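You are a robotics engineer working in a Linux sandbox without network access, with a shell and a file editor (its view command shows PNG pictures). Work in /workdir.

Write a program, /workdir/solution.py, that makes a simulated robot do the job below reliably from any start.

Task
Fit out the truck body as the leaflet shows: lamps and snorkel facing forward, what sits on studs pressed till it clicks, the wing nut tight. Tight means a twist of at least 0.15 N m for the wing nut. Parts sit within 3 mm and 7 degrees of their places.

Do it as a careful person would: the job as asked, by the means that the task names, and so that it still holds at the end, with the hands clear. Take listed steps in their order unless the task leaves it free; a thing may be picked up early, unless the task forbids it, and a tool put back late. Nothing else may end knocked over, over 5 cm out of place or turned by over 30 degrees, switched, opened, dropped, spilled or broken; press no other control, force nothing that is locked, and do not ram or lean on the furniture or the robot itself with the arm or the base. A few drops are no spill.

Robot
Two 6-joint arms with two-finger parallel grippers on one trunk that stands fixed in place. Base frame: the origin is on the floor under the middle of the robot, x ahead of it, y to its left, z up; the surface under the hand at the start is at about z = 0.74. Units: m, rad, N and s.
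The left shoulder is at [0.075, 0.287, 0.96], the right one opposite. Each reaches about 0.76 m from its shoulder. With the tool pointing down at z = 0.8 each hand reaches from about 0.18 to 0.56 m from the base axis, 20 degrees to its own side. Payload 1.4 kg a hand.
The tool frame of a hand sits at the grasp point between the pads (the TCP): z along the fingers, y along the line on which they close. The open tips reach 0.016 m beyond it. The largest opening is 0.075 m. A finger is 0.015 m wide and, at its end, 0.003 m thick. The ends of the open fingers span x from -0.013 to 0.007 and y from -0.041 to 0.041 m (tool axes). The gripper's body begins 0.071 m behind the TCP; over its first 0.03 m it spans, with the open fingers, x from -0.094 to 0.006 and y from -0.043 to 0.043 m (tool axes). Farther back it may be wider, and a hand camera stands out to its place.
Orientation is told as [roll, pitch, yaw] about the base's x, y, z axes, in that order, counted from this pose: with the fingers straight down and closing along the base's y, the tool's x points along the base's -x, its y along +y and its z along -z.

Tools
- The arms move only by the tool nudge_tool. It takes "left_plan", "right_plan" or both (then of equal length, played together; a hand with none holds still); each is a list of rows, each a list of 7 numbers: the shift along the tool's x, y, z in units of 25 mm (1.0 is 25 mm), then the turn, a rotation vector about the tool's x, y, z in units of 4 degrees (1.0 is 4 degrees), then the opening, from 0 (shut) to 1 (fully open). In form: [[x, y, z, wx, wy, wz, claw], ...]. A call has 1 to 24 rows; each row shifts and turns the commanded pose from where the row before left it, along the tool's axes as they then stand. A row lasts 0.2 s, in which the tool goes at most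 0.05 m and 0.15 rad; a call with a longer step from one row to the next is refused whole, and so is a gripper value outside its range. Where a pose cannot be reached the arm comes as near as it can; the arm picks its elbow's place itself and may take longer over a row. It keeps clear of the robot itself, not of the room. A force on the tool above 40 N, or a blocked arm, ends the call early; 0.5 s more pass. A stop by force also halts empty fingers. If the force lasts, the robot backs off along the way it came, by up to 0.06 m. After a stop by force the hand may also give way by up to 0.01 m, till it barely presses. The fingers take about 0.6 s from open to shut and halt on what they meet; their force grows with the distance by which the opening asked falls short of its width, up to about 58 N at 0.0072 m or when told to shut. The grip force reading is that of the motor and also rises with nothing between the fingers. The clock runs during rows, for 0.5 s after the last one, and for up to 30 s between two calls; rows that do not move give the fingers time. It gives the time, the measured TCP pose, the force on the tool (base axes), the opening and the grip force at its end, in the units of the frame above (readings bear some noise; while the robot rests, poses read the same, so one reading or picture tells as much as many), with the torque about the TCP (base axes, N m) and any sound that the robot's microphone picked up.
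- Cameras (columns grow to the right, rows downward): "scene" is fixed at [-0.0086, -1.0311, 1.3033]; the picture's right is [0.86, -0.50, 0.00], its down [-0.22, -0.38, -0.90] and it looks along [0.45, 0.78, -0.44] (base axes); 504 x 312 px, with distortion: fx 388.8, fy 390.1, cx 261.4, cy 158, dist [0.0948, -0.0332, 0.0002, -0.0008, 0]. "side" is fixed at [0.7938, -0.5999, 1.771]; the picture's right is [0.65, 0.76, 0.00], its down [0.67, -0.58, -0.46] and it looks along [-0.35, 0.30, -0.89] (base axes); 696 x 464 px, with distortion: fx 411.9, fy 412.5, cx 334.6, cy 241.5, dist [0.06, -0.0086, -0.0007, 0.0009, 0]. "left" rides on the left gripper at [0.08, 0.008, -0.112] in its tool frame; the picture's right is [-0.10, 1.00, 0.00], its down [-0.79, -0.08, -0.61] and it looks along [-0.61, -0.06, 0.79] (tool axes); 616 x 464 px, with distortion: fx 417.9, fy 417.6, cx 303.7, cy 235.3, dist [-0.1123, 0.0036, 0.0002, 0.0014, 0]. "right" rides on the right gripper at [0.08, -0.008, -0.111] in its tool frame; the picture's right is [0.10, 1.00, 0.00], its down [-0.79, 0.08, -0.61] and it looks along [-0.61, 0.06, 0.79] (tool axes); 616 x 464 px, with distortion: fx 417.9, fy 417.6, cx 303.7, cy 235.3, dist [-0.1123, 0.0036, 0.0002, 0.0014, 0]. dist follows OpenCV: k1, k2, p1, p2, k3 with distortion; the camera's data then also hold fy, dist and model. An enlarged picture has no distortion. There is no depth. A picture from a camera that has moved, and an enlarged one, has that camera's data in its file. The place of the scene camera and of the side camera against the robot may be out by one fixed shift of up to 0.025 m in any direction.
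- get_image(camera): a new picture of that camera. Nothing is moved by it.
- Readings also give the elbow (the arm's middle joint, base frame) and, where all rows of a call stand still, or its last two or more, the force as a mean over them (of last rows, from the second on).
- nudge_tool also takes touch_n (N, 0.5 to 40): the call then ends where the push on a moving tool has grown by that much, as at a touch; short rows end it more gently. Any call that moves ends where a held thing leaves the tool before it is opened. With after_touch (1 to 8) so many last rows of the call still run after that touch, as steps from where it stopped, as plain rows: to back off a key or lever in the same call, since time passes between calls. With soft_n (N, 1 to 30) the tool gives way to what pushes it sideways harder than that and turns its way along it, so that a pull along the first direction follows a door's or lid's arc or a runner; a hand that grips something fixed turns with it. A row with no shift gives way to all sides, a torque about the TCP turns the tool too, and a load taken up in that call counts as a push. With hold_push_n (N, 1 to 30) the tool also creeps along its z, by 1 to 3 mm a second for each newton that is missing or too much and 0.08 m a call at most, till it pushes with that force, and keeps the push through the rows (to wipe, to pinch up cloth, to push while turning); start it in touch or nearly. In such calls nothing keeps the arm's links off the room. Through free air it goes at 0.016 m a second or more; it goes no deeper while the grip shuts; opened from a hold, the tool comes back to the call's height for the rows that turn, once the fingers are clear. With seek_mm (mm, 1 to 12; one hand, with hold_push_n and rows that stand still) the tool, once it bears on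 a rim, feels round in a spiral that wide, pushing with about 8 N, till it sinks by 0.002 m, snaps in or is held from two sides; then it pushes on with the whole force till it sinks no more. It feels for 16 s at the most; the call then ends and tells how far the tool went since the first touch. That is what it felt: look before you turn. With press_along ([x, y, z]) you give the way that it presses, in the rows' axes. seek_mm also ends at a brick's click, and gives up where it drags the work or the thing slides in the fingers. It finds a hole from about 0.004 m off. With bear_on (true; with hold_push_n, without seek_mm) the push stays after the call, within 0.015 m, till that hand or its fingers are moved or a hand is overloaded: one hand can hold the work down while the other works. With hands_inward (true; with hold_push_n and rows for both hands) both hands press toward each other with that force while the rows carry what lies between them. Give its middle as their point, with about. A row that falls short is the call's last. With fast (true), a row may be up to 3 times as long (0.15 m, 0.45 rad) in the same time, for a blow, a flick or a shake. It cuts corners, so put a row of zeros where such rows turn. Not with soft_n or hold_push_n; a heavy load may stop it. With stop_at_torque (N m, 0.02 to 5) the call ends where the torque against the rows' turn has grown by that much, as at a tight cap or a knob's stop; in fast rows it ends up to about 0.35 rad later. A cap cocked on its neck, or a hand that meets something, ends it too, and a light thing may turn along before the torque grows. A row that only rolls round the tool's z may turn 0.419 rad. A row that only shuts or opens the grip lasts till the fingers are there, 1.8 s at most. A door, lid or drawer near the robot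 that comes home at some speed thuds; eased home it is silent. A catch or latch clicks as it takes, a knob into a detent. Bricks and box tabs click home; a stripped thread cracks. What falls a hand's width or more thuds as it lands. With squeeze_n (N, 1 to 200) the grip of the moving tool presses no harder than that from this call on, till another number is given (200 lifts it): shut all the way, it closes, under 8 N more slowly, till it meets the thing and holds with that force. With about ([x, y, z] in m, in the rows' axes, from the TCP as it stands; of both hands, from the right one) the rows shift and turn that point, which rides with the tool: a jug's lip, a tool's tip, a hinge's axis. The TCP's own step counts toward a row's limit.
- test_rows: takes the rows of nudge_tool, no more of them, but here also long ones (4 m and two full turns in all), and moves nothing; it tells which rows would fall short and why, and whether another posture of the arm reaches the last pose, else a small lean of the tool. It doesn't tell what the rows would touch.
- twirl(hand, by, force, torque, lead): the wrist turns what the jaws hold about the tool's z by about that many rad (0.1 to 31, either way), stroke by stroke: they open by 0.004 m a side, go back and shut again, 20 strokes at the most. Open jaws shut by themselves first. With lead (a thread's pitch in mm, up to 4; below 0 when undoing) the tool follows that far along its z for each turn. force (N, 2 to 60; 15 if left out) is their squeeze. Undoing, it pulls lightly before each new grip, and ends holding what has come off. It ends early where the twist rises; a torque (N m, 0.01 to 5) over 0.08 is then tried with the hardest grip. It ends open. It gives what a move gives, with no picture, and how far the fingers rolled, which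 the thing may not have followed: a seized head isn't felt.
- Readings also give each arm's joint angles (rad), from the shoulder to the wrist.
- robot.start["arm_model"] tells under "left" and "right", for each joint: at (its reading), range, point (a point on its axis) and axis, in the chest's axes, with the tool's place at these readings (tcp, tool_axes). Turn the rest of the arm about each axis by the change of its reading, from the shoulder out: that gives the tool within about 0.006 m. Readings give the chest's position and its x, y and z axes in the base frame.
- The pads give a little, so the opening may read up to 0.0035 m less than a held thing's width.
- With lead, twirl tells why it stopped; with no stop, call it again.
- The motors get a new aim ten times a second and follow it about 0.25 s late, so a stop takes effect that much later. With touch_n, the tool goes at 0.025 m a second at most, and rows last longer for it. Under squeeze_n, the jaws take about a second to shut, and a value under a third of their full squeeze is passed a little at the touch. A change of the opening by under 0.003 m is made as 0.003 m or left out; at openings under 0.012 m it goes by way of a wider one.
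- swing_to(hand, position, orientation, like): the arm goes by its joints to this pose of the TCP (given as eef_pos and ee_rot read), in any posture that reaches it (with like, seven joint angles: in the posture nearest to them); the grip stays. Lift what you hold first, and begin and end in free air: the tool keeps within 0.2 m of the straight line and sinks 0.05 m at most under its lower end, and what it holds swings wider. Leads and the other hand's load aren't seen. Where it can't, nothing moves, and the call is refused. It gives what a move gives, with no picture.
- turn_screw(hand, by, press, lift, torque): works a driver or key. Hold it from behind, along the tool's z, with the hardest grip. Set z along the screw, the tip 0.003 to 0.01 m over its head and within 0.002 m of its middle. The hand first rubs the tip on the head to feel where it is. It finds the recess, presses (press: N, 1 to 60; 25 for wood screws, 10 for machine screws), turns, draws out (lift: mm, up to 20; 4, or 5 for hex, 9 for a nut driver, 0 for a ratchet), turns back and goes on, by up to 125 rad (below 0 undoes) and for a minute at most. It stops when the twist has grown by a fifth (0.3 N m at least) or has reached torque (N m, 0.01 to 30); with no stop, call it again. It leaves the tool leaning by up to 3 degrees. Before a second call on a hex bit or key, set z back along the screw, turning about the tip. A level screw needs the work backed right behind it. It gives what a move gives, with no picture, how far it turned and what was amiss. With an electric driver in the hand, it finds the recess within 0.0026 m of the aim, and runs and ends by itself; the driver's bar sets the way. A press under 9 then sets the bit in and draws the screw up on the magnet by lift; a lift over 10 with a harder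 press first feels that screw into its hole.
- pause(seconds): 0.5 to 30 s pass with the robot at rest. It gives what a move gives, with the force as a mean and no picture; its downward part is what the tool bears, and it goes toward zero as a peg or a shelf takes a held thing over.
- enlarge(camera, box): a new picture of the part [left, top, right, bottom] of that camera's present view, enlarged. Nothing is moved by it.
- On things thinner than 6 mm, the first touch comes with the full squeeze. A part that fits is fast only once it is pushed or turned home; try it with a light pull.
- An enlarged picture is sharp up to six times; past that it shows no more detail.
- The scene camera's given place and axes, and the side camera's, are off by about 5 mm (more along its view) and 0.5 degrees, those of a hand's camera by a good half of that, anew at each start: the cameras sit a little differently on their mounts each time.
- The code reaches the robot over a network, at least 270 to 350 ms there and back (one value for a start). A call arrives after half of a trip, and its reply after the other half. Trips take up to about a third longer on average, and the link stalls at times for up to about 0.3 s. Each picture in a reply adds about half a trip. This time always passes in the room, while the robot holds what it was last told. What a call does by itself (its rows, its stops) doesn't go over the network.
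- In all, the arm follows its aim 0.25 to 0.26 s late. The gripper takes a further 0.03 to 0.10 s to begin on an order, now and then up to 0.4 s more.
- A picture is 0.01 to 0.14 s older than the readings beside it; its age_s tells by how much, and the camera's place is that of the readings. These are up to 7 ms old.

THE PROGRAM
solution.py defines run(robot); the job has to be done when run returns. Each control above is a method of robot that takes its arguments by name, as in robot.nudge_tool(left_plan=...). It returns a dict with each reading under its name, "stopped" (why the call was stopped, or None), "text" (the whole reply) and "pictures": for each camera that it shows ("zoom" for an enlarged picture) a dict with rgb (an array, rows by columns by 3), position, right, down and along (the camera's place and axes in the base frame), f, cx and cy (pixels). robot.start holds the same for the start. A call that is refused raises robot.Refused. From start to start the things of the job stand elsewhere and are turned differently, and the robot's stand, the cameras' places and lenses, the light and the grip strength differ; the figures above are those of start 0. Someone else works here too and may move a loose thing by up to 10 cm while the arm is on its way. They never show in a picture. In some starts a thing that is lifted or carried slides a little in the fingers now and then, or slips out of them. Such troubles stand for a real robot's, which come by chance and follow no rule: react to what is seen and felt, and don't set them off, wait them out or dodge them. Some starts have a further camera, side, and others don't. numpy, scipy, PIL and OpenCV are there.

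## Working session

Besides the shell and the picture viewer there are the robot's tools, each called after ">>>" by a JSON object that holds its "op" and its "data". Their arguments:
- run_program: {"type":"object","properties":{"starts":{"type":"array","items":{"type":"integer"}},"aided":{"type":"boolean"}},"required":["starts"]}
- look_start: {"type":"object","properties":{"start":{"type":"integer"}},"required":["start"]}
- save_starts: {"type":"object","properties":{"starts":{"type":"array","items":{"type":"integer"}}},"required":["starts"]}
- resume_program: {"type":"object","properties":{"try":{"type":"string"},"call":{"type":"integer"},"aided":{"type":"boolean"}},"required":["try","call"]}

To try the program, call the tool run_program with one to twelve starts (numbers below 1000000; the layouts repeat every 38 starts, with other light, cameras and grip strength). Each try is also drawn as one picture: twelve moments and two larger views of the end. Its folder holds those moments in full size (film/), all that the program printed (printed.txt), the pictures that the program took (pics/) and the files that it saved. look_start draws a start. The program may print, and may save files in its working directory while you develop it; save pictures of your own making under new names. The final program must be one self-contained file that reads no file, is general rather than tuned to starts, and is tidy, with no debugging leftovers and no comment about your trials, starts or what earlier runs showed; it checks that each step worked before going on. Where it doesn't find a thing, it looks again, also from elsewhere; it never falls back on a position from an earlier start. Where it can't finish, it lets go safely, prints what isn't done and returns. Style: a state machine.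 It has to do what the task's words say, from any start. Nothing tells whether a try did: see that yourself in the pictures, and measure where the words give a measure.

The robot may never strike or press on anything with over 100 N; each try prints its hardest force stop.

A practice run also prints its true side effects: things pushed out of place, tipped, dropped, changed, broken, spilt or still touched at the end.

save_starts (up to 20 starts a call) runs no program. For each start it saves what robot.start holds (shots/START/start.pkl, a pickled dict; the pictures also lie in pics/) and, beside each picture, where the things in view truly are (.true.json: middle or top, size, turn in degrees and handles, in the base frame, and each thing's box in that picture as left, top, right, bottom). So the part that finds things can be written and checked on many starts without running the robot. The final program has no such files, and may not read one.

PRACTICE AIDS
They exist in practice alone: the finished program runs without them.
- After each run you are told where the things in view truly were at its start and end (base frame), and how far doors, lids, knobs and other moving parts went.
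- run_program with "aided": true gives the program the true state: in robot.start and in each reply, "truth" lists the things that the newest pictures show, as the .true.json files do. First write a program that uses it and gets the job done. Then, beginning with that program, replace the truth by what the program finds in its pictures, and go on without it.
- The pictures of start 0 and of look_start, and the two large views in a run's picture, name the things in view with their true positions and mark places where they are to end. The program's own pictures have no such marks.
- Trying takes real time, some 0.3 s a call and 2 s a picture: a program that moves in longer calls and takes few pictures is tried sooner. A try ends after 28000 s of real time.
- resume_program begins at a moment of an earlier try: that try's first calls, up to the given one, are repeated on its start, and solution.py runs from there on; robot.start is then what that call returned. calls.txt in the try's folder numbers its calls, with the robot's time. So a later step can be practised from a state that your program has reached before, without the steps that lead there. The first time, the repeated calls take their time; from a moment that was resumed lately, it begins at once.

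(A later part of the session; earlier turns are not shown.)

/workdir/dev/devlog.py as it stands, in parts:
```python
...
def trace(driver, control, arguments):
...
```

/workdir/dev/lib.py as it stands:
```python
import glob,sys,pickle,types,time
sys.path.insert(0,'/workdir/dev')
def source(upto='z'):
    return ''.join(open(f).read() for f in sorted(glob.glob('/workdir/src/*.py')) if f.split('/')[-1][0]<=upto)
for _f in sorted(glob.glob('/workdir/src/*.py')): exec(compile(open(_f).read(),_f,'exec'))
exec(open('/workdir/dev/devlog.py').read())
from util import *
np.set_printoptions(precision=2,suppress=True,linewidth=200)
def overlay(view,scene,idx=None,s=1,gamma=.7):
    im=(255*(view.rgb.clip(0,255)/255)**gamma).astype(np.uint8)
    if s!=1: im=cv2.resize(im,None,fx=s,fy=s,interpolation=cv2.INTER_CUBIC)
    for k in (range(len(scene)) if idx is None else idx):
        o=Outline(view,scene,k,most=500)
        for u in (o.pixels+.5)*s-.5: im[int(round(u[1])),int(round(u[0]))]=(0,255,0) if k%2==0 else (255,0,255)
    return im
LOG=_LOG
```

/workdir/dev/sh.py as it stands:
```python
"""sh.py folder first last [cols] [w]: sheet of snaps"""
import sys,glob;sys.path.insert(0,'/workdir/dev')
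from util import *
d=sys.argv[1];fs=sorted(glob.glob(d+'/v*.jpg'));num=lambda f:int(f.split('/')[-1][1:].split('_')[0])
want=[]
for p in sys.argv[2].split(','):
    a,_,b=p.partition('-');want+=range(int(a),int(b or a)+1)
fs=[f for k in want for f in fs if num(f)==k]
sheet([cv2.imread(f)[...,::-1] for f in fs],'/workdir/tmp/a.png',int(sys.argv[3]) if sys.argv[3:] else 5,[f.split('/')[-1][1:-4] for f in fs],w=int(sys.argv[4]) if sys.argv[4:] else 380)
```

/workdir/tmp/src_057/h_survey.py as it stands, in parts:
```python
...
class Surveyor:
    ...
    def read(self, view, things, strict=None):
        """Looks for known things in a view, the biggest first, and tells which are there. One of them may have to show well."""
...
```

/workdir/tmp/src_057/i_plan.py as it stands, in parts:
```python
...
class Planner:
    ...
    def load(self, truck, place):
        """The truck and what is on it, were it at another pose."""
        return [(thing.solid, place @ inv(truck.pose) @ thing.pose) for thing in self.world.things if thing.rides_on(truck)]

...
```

```bash
cd /workdir; sed -n 1640,1790p runs/057_start87/log.txt | grep -v '   grid\|   finger' | cut -c1-200 | grep -v 'see .* \(truck\|rack\|lamp\|can\|tyre\|cooler\|extinguisher\|nut\|case\|snorkel\|winch\|board\|pallet\|leaflet\)' | head -90
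```

```text
2019.7     trim 0.92 [0 0 0 3 0 -3] [-0 -0 0 2 0 -1]
2019.7   settled 1 0.35
2021.1   shut 4.70 of 5.00 52.90 [-0.46 0.11 -0.13 -0.03 0.17 -0.18]
2023.3    see right bull bar wide 0.66 162.48 13.32 [-2.04 0.06 -1.18 -1.00 3.91 1.48]
2023.3    -> v291_2023_right.jpg
2023.3   in hand [0.28 0.05 0.27 -3.79 -1.62 -0.58] [0.75 0.33 0.21 0.32 0.72 0.40]
2023.3 PUT bull bar [0.46 -0.63 0.75] lean 2.76
2032.5    -> v292_2032_right.jpg
2032.5    see right bull bar  0.69 164.35 8.91 [-0.50 -0.54 -0.08 0.00 -0.49 1.02]
2032.5    -> v293_2032_right.jpg
2036.8   settled 0 0.54
2039.1   landed -0.17 [0.03 -1.76 0.52 -0.16 -0.50 0.12]
2044.1    see right bull bar wide 0.63 167.63 10.63 [2.53 -3.78 -0.42 0.01 0.23 0.12]
2044.1    -> v294_2044_right.jpg
2044.1 == keep 906 9  wall 1523 cpu 304 span [-0.20 -0.90 0.42 0.40]
2044.1 PLAN bull bar direct inf best 5.81 further 2.46 take 0.14 final 0.20 211
2044.1 TAKE bull bar right (0, 62, 48) [0 1 0] lean 43.64 q [-0.90 0.76 1.89 -0.15 1.25 -0.41]
2058.4    see right bull bar  0.67 198.54 35.06 [0.61 2.26 0.40 -0.11 -0.98 -0.36]
2058.4    -> v295_2058_right.jpg
2058.4    see right bull bar  0.69 198.62 22.81 [-0.68 2.60 2.18 0.66 0.57 0.10]
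2058.4    -> v296_2058_right.jpg
2062.1    see right bull bar  0.71 155.37 3.50 [-0.12 0.90 1.52 0.09 0.03 -0.10]
2062.1    -> v297_2062_right.jpg
2064.3     trim 3.18 [6 5 0 0 5 0] [4 0 -0 0 7 -1]
2065.9     trim 2.59 [0 5 0 0 -8 -3] [-2 2 -1 0 -7 -3]
2065.9   settled 2 1.74
2068.8    see right bull bar  0.71 116.82 3.01 [-0.27 0.95 1.68 0.19 0.09 -0.13]
2068.8    -> v298_2068_right.jpg
2071.0     trim 2.82 [0 5 -4 -9 -9 1] [-1 6 -9 -7 -16 1]
2072.6     trim 1.56 [0 0 0 5 4 -1] [-2 -1 0 9 2 -4]
2072.6   settled 2 0.56
2074.2   shut 9.00 of 8.00 52.90 [-0.26 -0.21 -0.29 -0.59 -0.40 0.14]
2076.5    see right bull bar wide 0.57 173.78 19.92 [7.51 0.52 2.14 -0.09 -8.73 0.09]
2076.5    -> v299_2076_right.jpg
2076.5    see right bull bar wide 0.59 140.12 4.65 [11.50 -5.74 0.33 -6.10 -13.45 -0.14]
2076.5    -> v300_2076_right.jpg
2076.5   in hand [-8.72 0.23 6.74 -3.48 13.80 -4.84] [0.45 0.59 1.15 0.54 0.36 0.33]
2076.5 PUT bull bar [0.25 -0.62 0.74] lean 39.02
2091.8    -> v301_2091_right.jpg
2091.8    see right bull bar  0.51 166.93 7.48 [-0.73 1.04 2.30 0.02 0.65 -0.15]
2091.8    -> v302_2091_right.jpg
2091.8    see right bull bar wide 0.54 159.38 1.12 [-1.17 1.93 4.27 1.02 1.03 0.13]
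2091.8    -> v303_2091_right.jpg
2097.0   settled 0 0.75
2099.2   landed -3.32 [-1.93 3.76 -1.91 1.06 0.73 0.10]
2104.2    see right bull bar wide 0.35 227.63 4.79 [-1.10 4.19 -0.15 0.22 -0.50 -0.53]
2104.2    -> v304_2104_right.jpg
2104.2    see right bull bar wide 0.35 188.15 9.28 [1.66 1.90 0.82 -0.59 -3.07 -1.30]
2104.2    -> v305_2104_right.jpg
2104.2 TROUBLE put_down the bull bar is not where it was
2104.2 scan right [-0.77 0.18 1.70 1.30 1.58 0.33] 36.52 93.83 ['bull bar']
2113.0    case 38
2113.0   identify right ('bull bar',) [0.23 -0.70 0.76] bull bar q 0.43 l 0.51 shown 0.74 room -9.32 [0.28 -0.62 0.75]
2113.0    -> v306_2113_right.jpg
2113.0    case 39
2113.0   identify right ('bull bar',) [0.44 -0.63 0.76] bull bar q 0.34 l 0.33 shown 0.52 room 3.50 [0.32 -0.64 0.78]
2113.0    -> v307_2113_right.jpg
2113.0    -> v308_2113_right.jpg
2113.0 scan right [-0.79 -0.02 1.64 1.27 1.57 0.48] 12.32 62.79 ['bull bar']
2120.6    case 40
2120.6   identify right ('bull bar',) [0.29 -0.61 0.76] bull bar q 0.43 l 0.39 shown 0.81 room -8.45 [0.28 -0.62 0.75]
2120.6    -> v309_2120_right.jpg
2120.6    -> v310_2120_right.jpg
2120.6 scan left [0.18 -0.10 1.60 1.22 1.48 0.85] 8.76 52.32 ['bull bar']
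2130.2    case 41
2130.2    -> v311_2130_left.jpg
2130.2    case 42
2130.2   identify left ('bull bar',) [0.55 0.09 0.76] bull bar q 0.31 l 0.63 shown 0.47 room -5.40 [0.64 0.18 0.81]
2130.2    -> v312_2130_left.jpg
2130.2    case 43
2130.2   identify left ('bull bar',) [0.63 0.55 0.76] bull bar q 0.43 l 0.28 shown 1.00 room 40.00 [0.61 0.54 0.78]
2130.2    -> v313_2130_left.jpg
2130.2    -> v314_2130_left.jpg
2130.2 scan right [-0.35 -0.19 1.85 1.34 1.55 1.00] 8.94 44.87 ['bull bar']
2141.1    case 44
2141.1   identify right ('bull bar',) [0.28 -0.59 0.76] bull bar q 0.46 l 0.31 shown 0.77 room 22.04 [0.28 -0.57 0.81]
2141.1    -> v315_2141_right.jpg
2141.1    case 45
2141.1   identify right ('bull bar',) [0.59 -0.64 0.76] bull bar q 0.29 l 0.19 shown 0.88 room 40.00 [0.56 -0.62 0.78]
2141.1    -> v316_2141_right.jpg
2141.1    case 46
2141.1   identify right ('bull bar',) [0.41 -0.64 0.76] bull bar q 0.59 l 0.41 shown 0.50 room 23.36 [0.28 -0.57 0.81]
2141.1    -> v317_2141_right.jpg
2141.1    case 47
2141.1   identify right ('bull bar',) [0.17 -0.80 0.76] bull bar q 0.37 l 0.58 shown 0.71 room 40.00 [0.16 -0.77 0.81]
2141.1    -> v318_2141_right.jpg
2141.1    case 48
2141.1   identify right ('bull bar',) [0.16 -0.42 0.76] bull bar q 0.24 l 0.57 shown 0.56 room 0.40 [0.17 -0.40 0.78]
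2141.1    -> v319_2141_right.jpg
2141.1    -> v320_2141_right.jpg
```

```bash
cd /workdir; rm -f tmp/a.png; python dev/sh.py runs/057_start87 293-306 4 440
```

```text
(no output)
```

View /workdir/tmp/a.png

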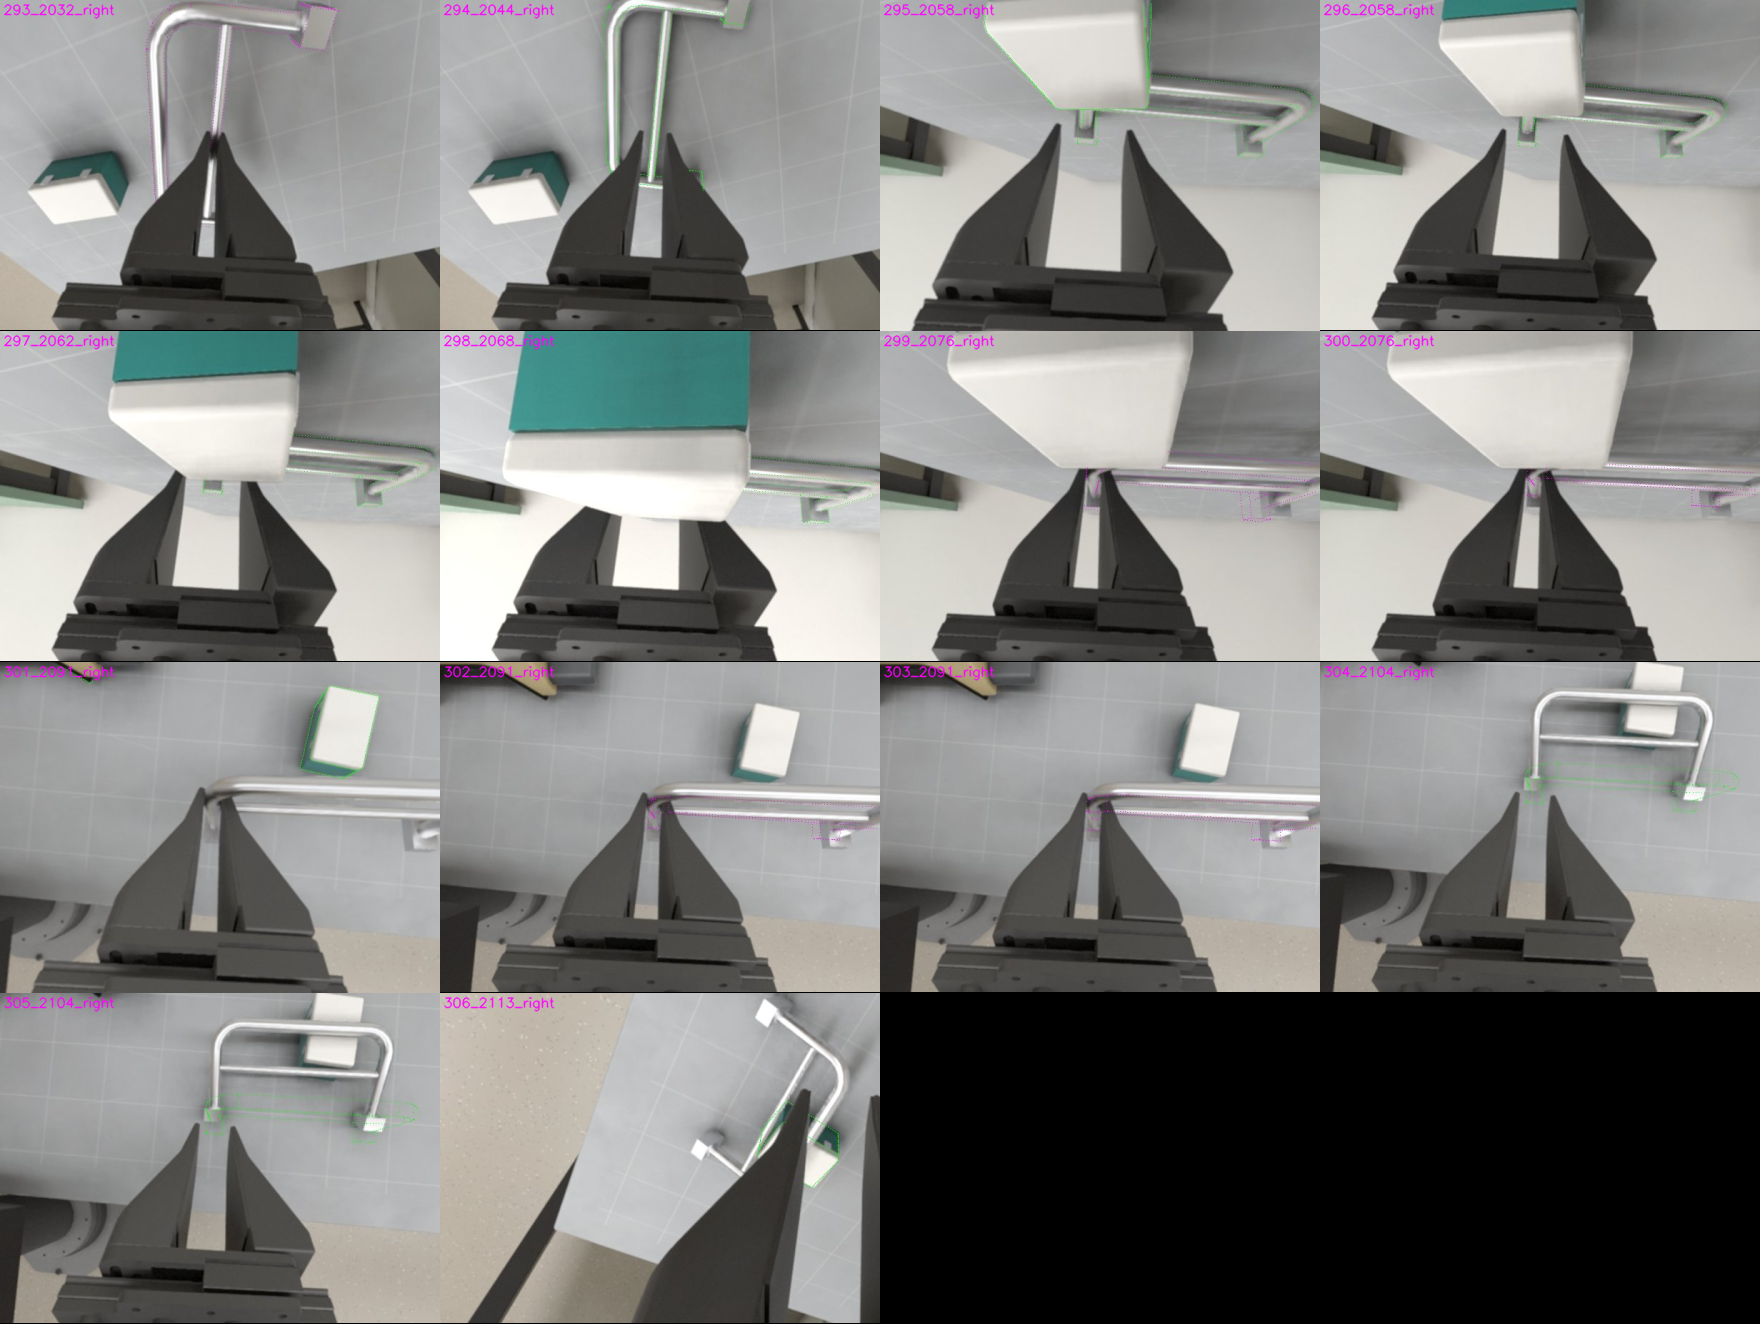

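```bash
cd /workdir; f() { awk -v a=$2 -v b=$3 'NR>=a && NR<=b' runs/057_start$1/log.txt | grep -v '   see\|   grid\|   finger\|-> v' | cut -c1-160; echo; }; f 88 1225 1256; f 102 1270 1300; f 61 1935 1965; f 66 178 208;  f 66 1885 1915; f 66 2670 2703
```

```text
1424.0   settled 0 0.33
1426.2   landed 0.56 [-1.37 2.50 0.75 0.86 0.38 -0.04]
1431.6 == keep 656 8  wall 1073 cpu 171 span [-0.20 -0.79 0.22 0.47]
1431.6 PLAN snorkel direct 0.57 best 0.57 further 0.00 take 0.03 final 0.04 1
1431.6 TAKE snorkel right (0, 0, 42) [0.00 1 0] lean 7.95 q [1.07 1.09 0.90 1.02 1.60 0.35]
1456.2    faces snorkel 2.41 2.20 0.49 TRUE [-2.1, 2.2, -0.1] c [0.29, 0.135, 0.775] yaw 36.0 tilt 0 z [0.74, 0.811]
1463.4     trim 2.47 [-8 0 0 0 -6 23] [-5 -1 5 1 -6 23]
1465.1     trim 3.92 [0 -2 -4 -4 10 -18] [2 -33 13 -16 16 -14]
1466.8     trim 10.64 [0 21 0 0 -2 1] [-1 19 14 -0 -3 3]
1468.5     trim 4.27 [0 -1 -6 -7 0 0] [1 -18 1 -10 1 -0]
1470.1     trim 6.49 [0 11 4 -6 0 -5] [1 2 37 -15 0 -10]
1470.1   settled 5 7.05
1470.1 TROUBLE fetch the right arm does not get where it should

1453.5   settled 0 0.54
1455.7   landed -0.71 [2.43 -2.20 0.37 -1.02 -0.72 -0.48]
1460.9 == keep 663 9  wall 1104 cpu 184 span [-0.20 -0.80 0.41 0.49]
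1460.9 PLAN winch direct 1.17 best 1.17 further 0.00 take 0.06 final 0.06 1
1460.9 TAKE winch right (0, 0, 18) [0 1 0] lean 14.56 q [0.93 1.24 0.70 0.92 1.68 0.46]
1491.6     trim 4.90 [-5 -6 -3 8 4 0] [-0 -1 -1 3 5 0]
1493.2     trim 4.02 [-4 -5 -3 5 -0 0] [-3 -1 -7 11 -1 -0]
1494.9     trim 2.23 [0 0 0 0 16 29] [1 0 -14 6 12 27]
1496.7     trim 3.76 [0 6 0 0 0 -27] [-0 15 -5 -0 -1 -25]
1498.3     trim 3.03 [0 -5 -2 8 0 0] [1 1 24 -1 0 0]
1498.3   settled 5 11.50
1498.3 TROUBLE fetch the right arm does not get where it should

2047.0     trim 1.29 [-5 9 -21 11 -1 -8] [-2 1 3 -0 -2 -3]
2047.0   settled 1 1.58
2049.2   landed -2.51 [7.81 -2.42 -0.33 0.16 0.05 0.52]
2054.8 == keep 991 8  wall 1452 cpu 230 span [-0.10 -0.80 0.52 0.50]
2054.8 PLAN snorkel direct inf best inf further 0.00 take inf final 0.03 121
2054.8 PLAN rescue snorkel 1.05 5.60
2054.8 TAKE snorkel right [-0.27 1.79 5.14] [-0.94 0.02 0.33] lean 24.00 q [0.37 1.24 0.85 0.95 1.18 1.69]
2072.3    faces snorkel 3.21 2.81 0.59 TRUE [2.2, 2.2, 0.6] c [0.525, 0.018, 0.748] yaw 176.0 tilt 93 z [0.737, 0.759]
2079.1     trim 7.89 [0 -9 -9 2 1 7] [1 -34 21 -4 2 7]
2080.8     trim 5.86 [12 0 0 -12 47 22] [16 2 23 -24 47 20]
2082.4     trim 8.49 [-20 0 0 -17 -60 -14] [-18 1 22 -26 -56 -10]
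2084.1     trim 7.90 [0 -9 -11 3 11 0] [3 -19 15 1 8 2]
2085.7     trim 5.92 [-5 0 0 -23 -8 0] [-1 2 22 -29 -5 2]
2085.7   settled 5 9.15
2085.7 TROUBLE fetch the right arm does not get where it should

 119.2 == keep 53 0  wall 263 cpu 66 span [-0.14 -0.70 0.32 0.41]
 119.2 BERTH [0.56 -0.14] [0.40 0.24] ['board', 'board', 'pallet', 'cooler', 'fuel can', 'extinguisher']
 119.2 PLAN board direct inf best 6.44 further 5.27 take 0.06 final 0.11 211
 119.2 TAKE board right (0, 0, 5) [0 1 0] lean 7.62 q [0.86 0.98 1.20 0.84 1.57 -0.28]
 143.4     trim 3.41 [0 -4 0 0 -15 5] [1 -0 -1 0 -12 0]
 143.4   settled 1 1.55
 148.3     trim 8.67 [0 15 2 -28 -9 -4] [-0 0 -0 0 -3 -0]
 149.9     trim 8.54 [0 15 2 -28 -6 -4] [0 0 -0 -0 -0 0]
 151.7     trim 8.45 [0 15 1 -27 -6 -4] [-2 0 -0 -0 -0 0]
 153.3     trim 8.41 [0 15 2 -27 -8 -4] [0 -0 1 -1 -0 -0]
 154.9     trim 8.30 [0 15 2 -26 -8 -4] [-0 1 -0 -1 -0 -0]
 154.9   settled 5 7.97
 154.9 TROUBLE fetch the right arm does not get where it should

2065.5    feel 1.84 1.58 drag 1.05 urge 14.00 sunk 0.71
2067.1    feel -1.95 1.17 drag 1.27 urge 13.49 sunk 2.59
2068.8    feel 1.61 1.89 drag 1.47 urge 17.15 sunk 3.21
2070.8   !! nudge_tool None ['heard: snap']
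2070.8   press 24.00 F [-1.60 0.10 22.30] clicks 1
2073.6 ENTERED board 0
2078.9 LEFT board True True [0.21 0.16 0.35 -0.72 0.02 0.34] TRUE [-0.7, 0.7, 0.3] c [0.336, -0.218, 0.905] yaw 95.0 tilt 0 z [0.901, 0.909]
2078.9 == keep 1019 7  wall 1535 cpu 252 span [-0.15 -0.75 0.45 0.55]
2078.9 PLAN case direct 0.47 best 0.47 further 0.00 take 0.30 final 0.07 1
2078.9 TAKE case right (0, 0, 21) [0 1 0] lean 7.52 q [-0.17 1.20 0.83 1.12 1.74 -1.69]
2100.2     trim 2.18 [8 0 0 0 19 -7] [7 -1 7 0 17 -3]
2102.0     trim 3.11 [7 0 0 -10 20 11] [5 0 21 -21 17 8]
2103.6     trim 7.05 [-5 -15 0 0 -19 -23] [-7 -30 2 -2 -22 -24]
2105.2     trim 6.52 [-5 11 0 0 -10 4] [-3 1 32 -3 -7 5]
2106.8     trim 7.69 [11 0 0 -29 29 13] [9 -0 23 -41 26 12]
2106.8   settled 5 7.53
2106.8 TROUBLE fetch the right arm does not get where it should

3086.4   hover 16.40 [-9.87 0.85 74.88 0.43 1.38 0.61] [0.43 0.22 0.33 0.25 0.25 0.34]
3091.2   hover 10.07 [-9.76 -0.65 43.03 0.09 1.62 0.00] [0.37 0.17 0.29 0.21 0.21 0.27]
3094.4   hover 10.12 [-9.83 -0.69 42.98 0.10 1.60 0.06] [0.33 0.14 0.26 0.19 0.19 0.24]
3097.3     trim 10.12 [0 11 -23 -18 6 -1] [1 0 -0 -0 2 1]
3098.9     trim 10.00 [0 10 -22 -18 5 -2] [-1 2 -4 4 -0 -0]
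3100.5     trim 9.93 [0 10 -22 -19 4 -1] [0 9 -16 12 0 -0]
3102.2     trim 9.59 [0 8 -19 -20 4 -1] [0 -0 -0 0 -0 0]
3103.8     trim 9.62 [0 8 -19 -20 4 -1] [1 5 -10 8 0 -0]
3103.8   settled 5 9.62
3103.8 TROUBLE fit the left arm does not get where it should
```

```bash
cd /workdir; grep -n 'def trace' -A16 harness.py dev/*.py src/*.py | head -40; cat > tmp/t20.py <<'EOF'
exec(open('/workdir/dev/lib.py').read())
run=sys.argv[1];T=pickle.load(open(f'/workdir/runs/{run}/trace.pkl','rb'))
for a in sys.argv[2:]:
    t0,t1=map(float,a.split('-'));last={}
    for e in T:
        h=e['hand'];q,aim,l,F,w=e[h]
        if t0<=e['t']<=t1:
            print(round(e['t'],1),e['control'][:5],h[0],'q',q,'dq',((q-last.get(h,q))*1e3).round().clip(-99,99).astype(int),'aim-q',((aim-q)*1e3).round().astype(int),'learnt',(np.array(l)*1e3).round().astype(int).tolist(),'F',F)
        last[h]=q
    print()
EOF
python tmp/t20.py 057_start66 2075-2150 | cut -c1-220
```

```text
dev/devlog.py:18:def trace(driver, control, arguments):
dev/devlog.py-19-    r = driver.reply; _LOG['t'] = r['time_s']
dev/devlog.py-20-    _LOG['trace'].append({'control': control, 't': r['time_s'], 'hand': arguments.get('hand') or ('left' if 'left_plan' in arguments else 'right'),
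dev/devlog.py-21-                          **{h: (a.q.copy(), a.aim.copy(), a.learnt.copy(), a.force.copy(), a.width) for h, a in driver.world.arms.items()}})
dev/devlog.py-22-    known = ('time_s', 'left', 'right', 'chest', 'stops so far', 'head pan')
dev/devlog.py-23-    extra = [l for l in r['text'].split('\n') if not l.startswith(known)]
dev/devlog.py-24-    if extra or r['stopped']: log('  !!', control, r['stopped'], extra)
dev/devlog.py-25-
dev/devlog.py-26-
dev/devlog.py-27-def snap(world, view, things=None, name=None):
dev/devlog.py-28-    if not _LOG.get('snap', True): return
dev/devlog.py-29-    scene = world.scene(view.camera.pose @ view.offset)
dev/devlog.py-30-    im = (255 * (view.rgb.clip(0, 255) / 255) ** .7).astype(np.uint8)
dev/devlog.py-31-    for k, t in enumerate(world.things):
dev/devlog.py-32-        if things is None or t in things:
dev/devlog.py-33-            for u in Outline(view, scene, k, 300).pixels: im[int(round(u[1])), int(round(u[0]))] = (255, 0, 255) if t.parent in world.arms.values() else (0, 255, 0)
dev/devlog.py-34-    if name is None:
2076.3 nudge r q [0.16 0.12 1.94 1.14 1.61 1.62] dq [-1 -1 -1 11 -2 -4] aim-q [  3   2   3 -18   0   6] learnt [[5, 4, 4, -6, -1, 5], [0, -3, 0, -8, -3, 0]] F [-0.94 -0.1  -0.33]
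2078.9 nudge r q [0.16 0.1  1.81 1.3  1.61 1.62] dq [  0 -27 -99  99   0   0] aim-q [  3   7  -2 -12  -2   2] learnt [[5, 4, 4, -6, -1, 5], [0, -3, 0, -8, -3, 0]] F [-0.7 -0.5 -1.3]
2085.7 nudge r q [-0.26  0.45  1.1   1.17  1.86 -0.16] dq [-99  99 -99 -99  99 -99] aim-q [   96   708  -330    50  -124 -1516] learnt [[5, 4, 4, -6, -1, 5], [0, -3, 0, -8, -3, 0]] F [-7.2  0.1 -4.9]
2091.3 nudge r q [-0.16  1.15  0.8   1.23  1.73 -1.68] dq [ 93  99 -99  55 -99 -99] aim-q [  3   7 -25  -5   8   5] learnt [[5, 4, 4, -6, -1, 5], [0, -3, 0, -8, -3, 0]] F [-7.89  1.12  0.23]
2092.3 nudge r q [-0.16  1.14  0.79  1.23  1.73 -1.68] dq [ 0 -3 -7 -1  2  1] aim-q [  3  10 -18  -4   6   4] learnt [[5, 4, 4, -6, -1, 5], [0, -3, 0, -8, -3, 0]] F [1.9 0.5 0.3]
2093.9 nudge r q [-0.16  1.14  0.79  1.23  1.73 -1.68] dq [0 0 0 0 0 0] aim-q [  4  10 -18  -3   5   3] learnt [[5, 7, 4, -5, -1, 5], [0, -3, -5, -7, 0, 0]] F [ 3.06 -0.61  0.09]
2097.8 nudge r q [-0.16  1.17  0.84  1.14  1.74 -1.68] dq [  2  27  52 -89  14   3] aim-q [  6   8 -17   5   4   2] learnt [[5, 7, 4, -5, -1, 5], [0, -3, -5, -7, 0, 0]] F [ 5.4 -2.   0.2]
2100.2 nudge r q [-0.15  1.17  0.85  1.14  1.76 -1.68] dq [ 7 -1  7  0 17 -3] aim-q [  4   4 -10  -4   2  -1] learnt [[6, 9, -1, -5, 1, 5], [0, -3, -5, -3, 0, 0]] F [ 6.7 -1.3 -0.4]
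2102.0 nudge r q [-0.15  1.17  0.87  1.12  1.78 -1.67] dq [  5   0  21 -21  17   8] aim-q [  6   3 -24   8   4   5] learnt [[6, 9, -1, -5, 1, 5], [0, -2, -5, -3, 0, -1]] F [ 3.2 -0.6 -2.1]
2103.6 nudge r q [-0.16  1.14  0.87  1.12  1.76 -1.7 ] dq [ -7 -30   2  -2 -22 -24] aim-q [ 6 17 -5  0  4  3] learnt [[7, 9, -1, -4, 2, 5], [0, -2, -4, 1, 0, -1]] F [ 4.6 -1.5  0.8]
2105.2 nudge r q [-0.16  1.14  0.91  1.11  1.75 -1.69] dq [-3  1 32 -3 -7  5] aim-q [  3  15 -35   2  -1   2] learnt [[7, 8, -1, -4, 2, 5], [1, 3, -4, 1, 1, -1]] F [ 6.8 -0.6 -1. ]
2106.8 nudge r q [-0.15  1.14  0.93  1.07  1.77 -1.68] dq [  9   0  23 -41  26  12] aim-q [  5   7 -25  11   5   3] learnt [[7, 12, -1, -4, 2, 5], [1, 2, -4, 1, 0, -1]] F [ 6.9 -0.4 -0.8]
2108.1 nudge r q [-0.15  1.14  0.93  1.07  1.78 -1.68] dq [ 0  0  6  0  1 -1] aim-q [ 4  7 -9  1  1  3] learnt [[7, 11, -1, -4, 3, 5], [1, 2, -4, 5, 0, -1]] F [ 6.9 -0.7  0.3]
2110.5 nudge r q [-0.15  1.09  0.92  1.15  1.77 -1.67] dq [  6 -45 -20  78   0  12] aim-q [  7  10 -20   4   2   0] learnt [[7, 11, -1, -4, 3, 5], [1, 2, -4, 5, 0, -1]] F [-0.9 -0.2 -0.6]
2112.7 swing r q [-0.14  1.09  0.92  1.15  1.77 -1.67] dq [ 2  0  0 -1  0  1] aim-q [ 2  7 -3  1  2  1] learnt [[7, 11, -1, -4, 3, 5], [1, 2, -4, 5, 0, -1]] F [2.7 0.  0.6]
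2118.3 nudge r q [-0.7   0.84  0.6   0.85  2.21 -0.82] dq [-99 -99 -99 -99  99  99] aim-q [ 406  189  391   40 -647  580] learnt [[7, 11, -1, -4, 3, 5], [1, 2, -4, 5, 0, -1]] F [ 3.2 -3.6  2. ]
2122.7 nudge r q [-0.29  1.03  1.    0.9   1.56 -0.24] dq [ 99  99  99  43 -99  99] aim-q [-4 -6 -6 -3 -2  0] learnt [[7, 11, -1, -4, 3, 5], [1, 2, -4, 5, 0, -1]] F [ 2.5  0.5 -0.3]
2124.2 nudge r q [-0.29  1.03  1.    0.9   1.56 -0.24] dq [-1  0  0  0 -1 -1] aim-q [-3 -6 -6 -3 -1  2] learnt [[4, 6, -2, -5, 3, 4], [1, 2, -4, 5, -1, -1]] F [ 3.79 -0.81 -0.82]
2128.1 nudge r q [-0.29  1.09  0.96  0.87  1.56 -0.24] dq [ -4  60 -37 -30  -5   5] aim-q [-2 -1 -8 -2  1 -1] learnt [[4, 6, -2, -5, 3, 4], [1, 2, -4, 5, -1, -1]] F [-5.   1.6 -0.1]
2130.3 nudge r q [-0.3   1.09  0.96  0.86  1.56 -0.23] dq [-4 -1 -2 -2  3  2] aim-q [ 1 -1 -7  0  2  0] learnt [[4, 4, -2, -5, 3, 3], [-1, 2, -6, 4, -1, -1]] F [ 2.3 -0.4  0.3]
2132.0 nudge r q [-0.3   1.09  0.96  0.87  1.56 -0.24] dq [-1 -4  3  0 -2 -7] aim-q [  2   2 -11   0   3   2] learnt [[4, 4, -2, -5, 3, 3], [-1, 1, -7, 4, -1, -1]] F [ 5.8 -1.9 -0.7]
2133.6 nudge r q [-0.3   1.09  0.97  0.86  1.56 -0.24] dq [-1  0  4 -2  0  0] aim-q [  2   0 -12  -1   1   1] learnt [[4, 4, -2, -5, 3, 3], [-1, 1, -9, 4, -1, -1]] F [-2.6  0.9  0.1]
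2135.2 nudge r q [-0.3   1.08  0.97  0.85  1.56 -0.24] dq [ -1  -3   1 -11  -5   0] aim-q [  3   2 -11   8   4   3] learnt [[3, 4, -2, -4, 3, 3], [-1, 0, -10, 4, -1, 0]] F [-0.1  0.4 -0.3]
2137.8 nudge r q [-0.3   1.13  0.93  0.83  1.56 -0.24] dq [  3  49 -35 -22   7   2] aim-q [ 1  2 -6 13 -3  3] learnt [[3, 4, -2, -4, 3, 3], [-1, 0, -12, 6, 0, 0]] F [ 3.4 -2.  -0.5]
2140.1 nudge r q [-0.3   1.13  0.93  0.84  1.55 -0.24] dq [ -1   0   0   5 -10   1] aim-q [ 2  1 -6 13  1  4] learnt [[3, 4, -2, -4, 2, 4], [-1, 0, -11, 10, 0, 0]] F [-0.4  0.5 -0.2]
2141.9 nudge r q [-0.3   1.13  0.93  0.84  1.55 -0.23] dq [0 0 0 3 0 5] aim-q [ 1  2 -6 10  1  4] learnt [[3, 4, -2, -1, 1, 5], [-1, 0, -11, 10, 0, 0]] F [-0.6 -0.2  0.1]
2143.6 nudge r q [-0.3   1.13  0.93  0.84  1.55 -0.23] dq [1 0 0 3 0 0] aim-q [ 0  2 -6  8  1  3] learnt [[3, 4, -2, 1, 1, 5], [-1, 0, -10, 10, 0, 0]] F [ 2.5 -0.8 -0.3]
2145.6 nudge r q [-0.3   1.13  0.93  0.84  1.55 -0.23] dq [0 0 1 0 0 0] aim-q [ 0  2 -7  9  1  3] learnt [[3, 4, -2, 2, 1, 5], [-1, 0, -10, 9, 0, 0]] F [ 4.   -1.1  -0.06]
2147.8 nudge r q [-0.3   1.11  0.91  0.9   1.55 -0.23] dq [  1 -22 -26  56   0   0] aim-q [ 0 -4 -7  5  0  2] learnt [[3, 4, -2, 2, 1, 5], [-1, 0, -10, 9, 0, 0]] F [-3.9  0.7 -1. ]
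grep: harness.py: No such file or directory
```

```bash
cd /workdir; cat > tmp/t21.py <<'EOF'
exec(open('/workdir/dev/lib.py').read())
import glob
rows=[]
for f in sorted(glob.glob('/workdir/runs/05[4-7]_*/trace.pkl')):
    T=pickle.load(open(f,'rb'));since={'left':0,'right':0};last={};n={'left':0,'right':0}
    for e in T:
        h=e['hand'];q,aim,l,F,w=e[h]
        since[h]+=1
        if e['control']=='swing_to': since[h]=0;n[h]+=1
        d=aim-q
        if h in last and np.abs(d).max()<0.06 and np.abs(q-last[h]).max()<0.06 and q[2]<1.1 and e['control']=='nudge_tool':
            rows.append((f.split('/')[3],h,n[h],since[h],e['t'],q[2],d[2]*1e3,d[3]*1e3,d[1]*1e3,q[0]))
        last[h]=q
import collections
G=collections.defaultdict(list)
for r in rows: G[(r[0],r[1],r[2],int(r[4]//60))].append(r[3:])
S=np.array([np.r_[np.mean(v,0),len(v)] for k,v in G.items() if len(v)>=4]);K=[k for k,v in G.items() if len(v)>=4]
for lo,hi in ((0,30),(30,60),(60,120),(120,250),(250,500),(500,2000)):
    m=(S[:,0]>=lo)&(S[:,0]<hi)
    if m.any(): print(lo,hi,m.sum(),'J3 aim-q mean',S[m,3].mean().round(1),'sd',S[m,3].std().round(1),'J4',S[m,4].mean().round(1),S[m,4].std().round(1),'J2',S[m,5].mean().round(1),S[m,5].std().round(1),'q3',S[m,2].mean().round(2))
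for k,s in sorted(zip(K,S),key=lambda a:a[1][3])[:25]: print(k,s.round(1))
for k,s in sorted(zip(K,S),key=lambda a:a[1][3])[-8:]: print(k,s.round(1))
EOF
python tmp/t21.py
```

```text
0 30 62 J3 aim-q mean -4.9 sd 6.2 J4 1.4 4.6 J2 -0.5 4.8 q3 0.93
30 60 37 J3 aim-q mean -3.6 sd 7.0 J4 0.1 4.8 J2 -0.3 6.0 q3 0.91
60 120 68 J3 aim-q mean -3.3 sd 7.4 J4 1.3 4.9 J2 2.6 8.5 q3 0.94
120 250 108 J3 aim-q mean -4.7 sd 13.5 J4 1.7 7.9 J2 0.9 9.6 q3 0.92
250 500 92 J3 aim-q mean -3.8 sd 15.6 J4 1.0 10.1 J2 -1.0 9.5 q3 0.94
500 2000 8 J3 aim-q mean -17.6 sd 20.0 J4 12.6 13.0 J2 7.8 13.3 q3 0.93
('057_start61', 'right', 1, 34) [ 581.9 2069.6    1.   -42.    23.2   17.1    0.4   11. ]
('057_start66', 'left', 1, 51) [ 382.  3100.3    1.1  -37.9  -13.6    7.9   -0.8    7. ]
('057_start88', 'left', 1, 48) [ 476.5 2922.3    1.   -37.7   31.6    3.9   -0.3   13. ]
('055_start58', 'right', 1, 62) [ 671.5 3772.6    1.   -35.5   22.6   10.4    0.8    6. ]
('057_start88', 'right', 1, 21) [ 360.7 1291.     0.8  -32.1   12.4   14.5    1.1    6. ]
('057_start110', 'left', 3, 32) [ 160.1 1959.2    0.8  -31.6   14.3   11.2   -0.9   12. ]
('054_start30', 'right', 2, 27) [ 303.5 1668.     1.1  -28.9   23.3   -5.4    1.    12. ]
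('056_start54', 'left', 1, 54) [ 281.  3285.4    0.9  -28.8  -12.    -5.3   -0.8    7. ]
('055_start56', 'left', 1, 52) [ 420.5 3141.     0.9  -28.1   15.2    8.1    0.1    8. ]
('055_start56', 'left', 1, 50) [ 379.  3020.4    0.9  -27.7   11.5    6.7    0.1    9. ]
('057_start110', 'right', 1, 28) [ 218.5 1713.4    0.8  -27.4   11.4    5.3    0.1   13. ]
('057_start88', 'right', 1, 24) [ 375.  1464.1    0.9  -26.6   14.9   13.7    1.1    9. ]
('056_start47', 'left', 1, 39) [ 244.4 2386.2    1.   -26.6   14.5    5.7   -1.1   11. ]
('057_start61', 'right', 1, 18) [ 198.5 1105.5    1.   -26.5   13.8    7.5    0.5   13. ]
('055_start42', 'right', 2, 41) [ 145.2 2515.     0.9  -26.3   10.5    6.9    1.     4. ]
('055_start58', 'right', 1, 52) [ 620.8 3160.7    1.   -26.1   20.7   14.7    0.7    8. ]
('055_start56', 'left', 1, 54) [ 472.  3291.2    0.9  -25.9   12.1    5.4   -0.     8. ]
('057_start66', 'left', 1, 50) [ 354.4 3018.7    0.9  -25.5   15.1    1.6   -0.1    8. ]
('056_start54', 'right', 1, 15) [122.  910.8   0.9 -25.3  11.7   7.   -0.7   9. ]
('055_start55', 'left', 2, 47) [ 468.6 2841.4    0.7  -24.9   10.8   13.4   -1.    10. ]
('055_start48', 'right', 1, 23) [ 193.5 1408.1    0.9  -24.9   13.3    5.5    0.     6. ]
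('057_start88', 'left', 1, 49) [ 502.  2991.2    0.9  -24.5   16.1   14.6    0.     6. ]
('057_start110', 'right', 1, 20) [ 184.3 1254.6    0.8  -23.7   11.7   16.7    0.5    6. ]
('054_start22', 'right', 1, 30) [ 185.7 1832.     1.   -23.5    8.9   20.7    0.4    6. ]
('054_start22', 'right', 1, 29) [ 157.3 1756.1    1.   -22.6   10.2   17.5    0.4    7. ]
('055_start58', 'left', 1, 39) [ 203.  2363.4    0.7   22.1  -14.   -14.7   -1.    14. ]
('055_start58', 'left', 1, 31) [ 122.2 1890.4    0.8   22.4  -13.3   -2.5   -0.     5. ]
('054_start15', 'right', 1, 64) [ 302.  3885.1    0.7   24.   -14.6  -10.2    0.4    8. ]
('055_start53', 'left', 3, 44) [ 383.5 2663.2    0.8   26.3  -19.4    7.8   -0.5   20. ]
('054_start3', 'right', 1, 27) [ 214.3 1671.9    0.8   27.6  -17.5  -15.6   -0.4    7. ]
('054_start15', 'right', 1, 65) [ 321.6 3927.6    0.8   29.   -16.5  -15.     0.4   25. ]
('055_start53', 'left', 3, 43) [ 364.  2622.     0.7   29.5  -20.2   -8.3   -0.5   17. ]
('054_start15', 'left', 5, 74) [ 203.5 4489.2    0.5   35.7   12.9  -12.5   -0.4    8. ]
```

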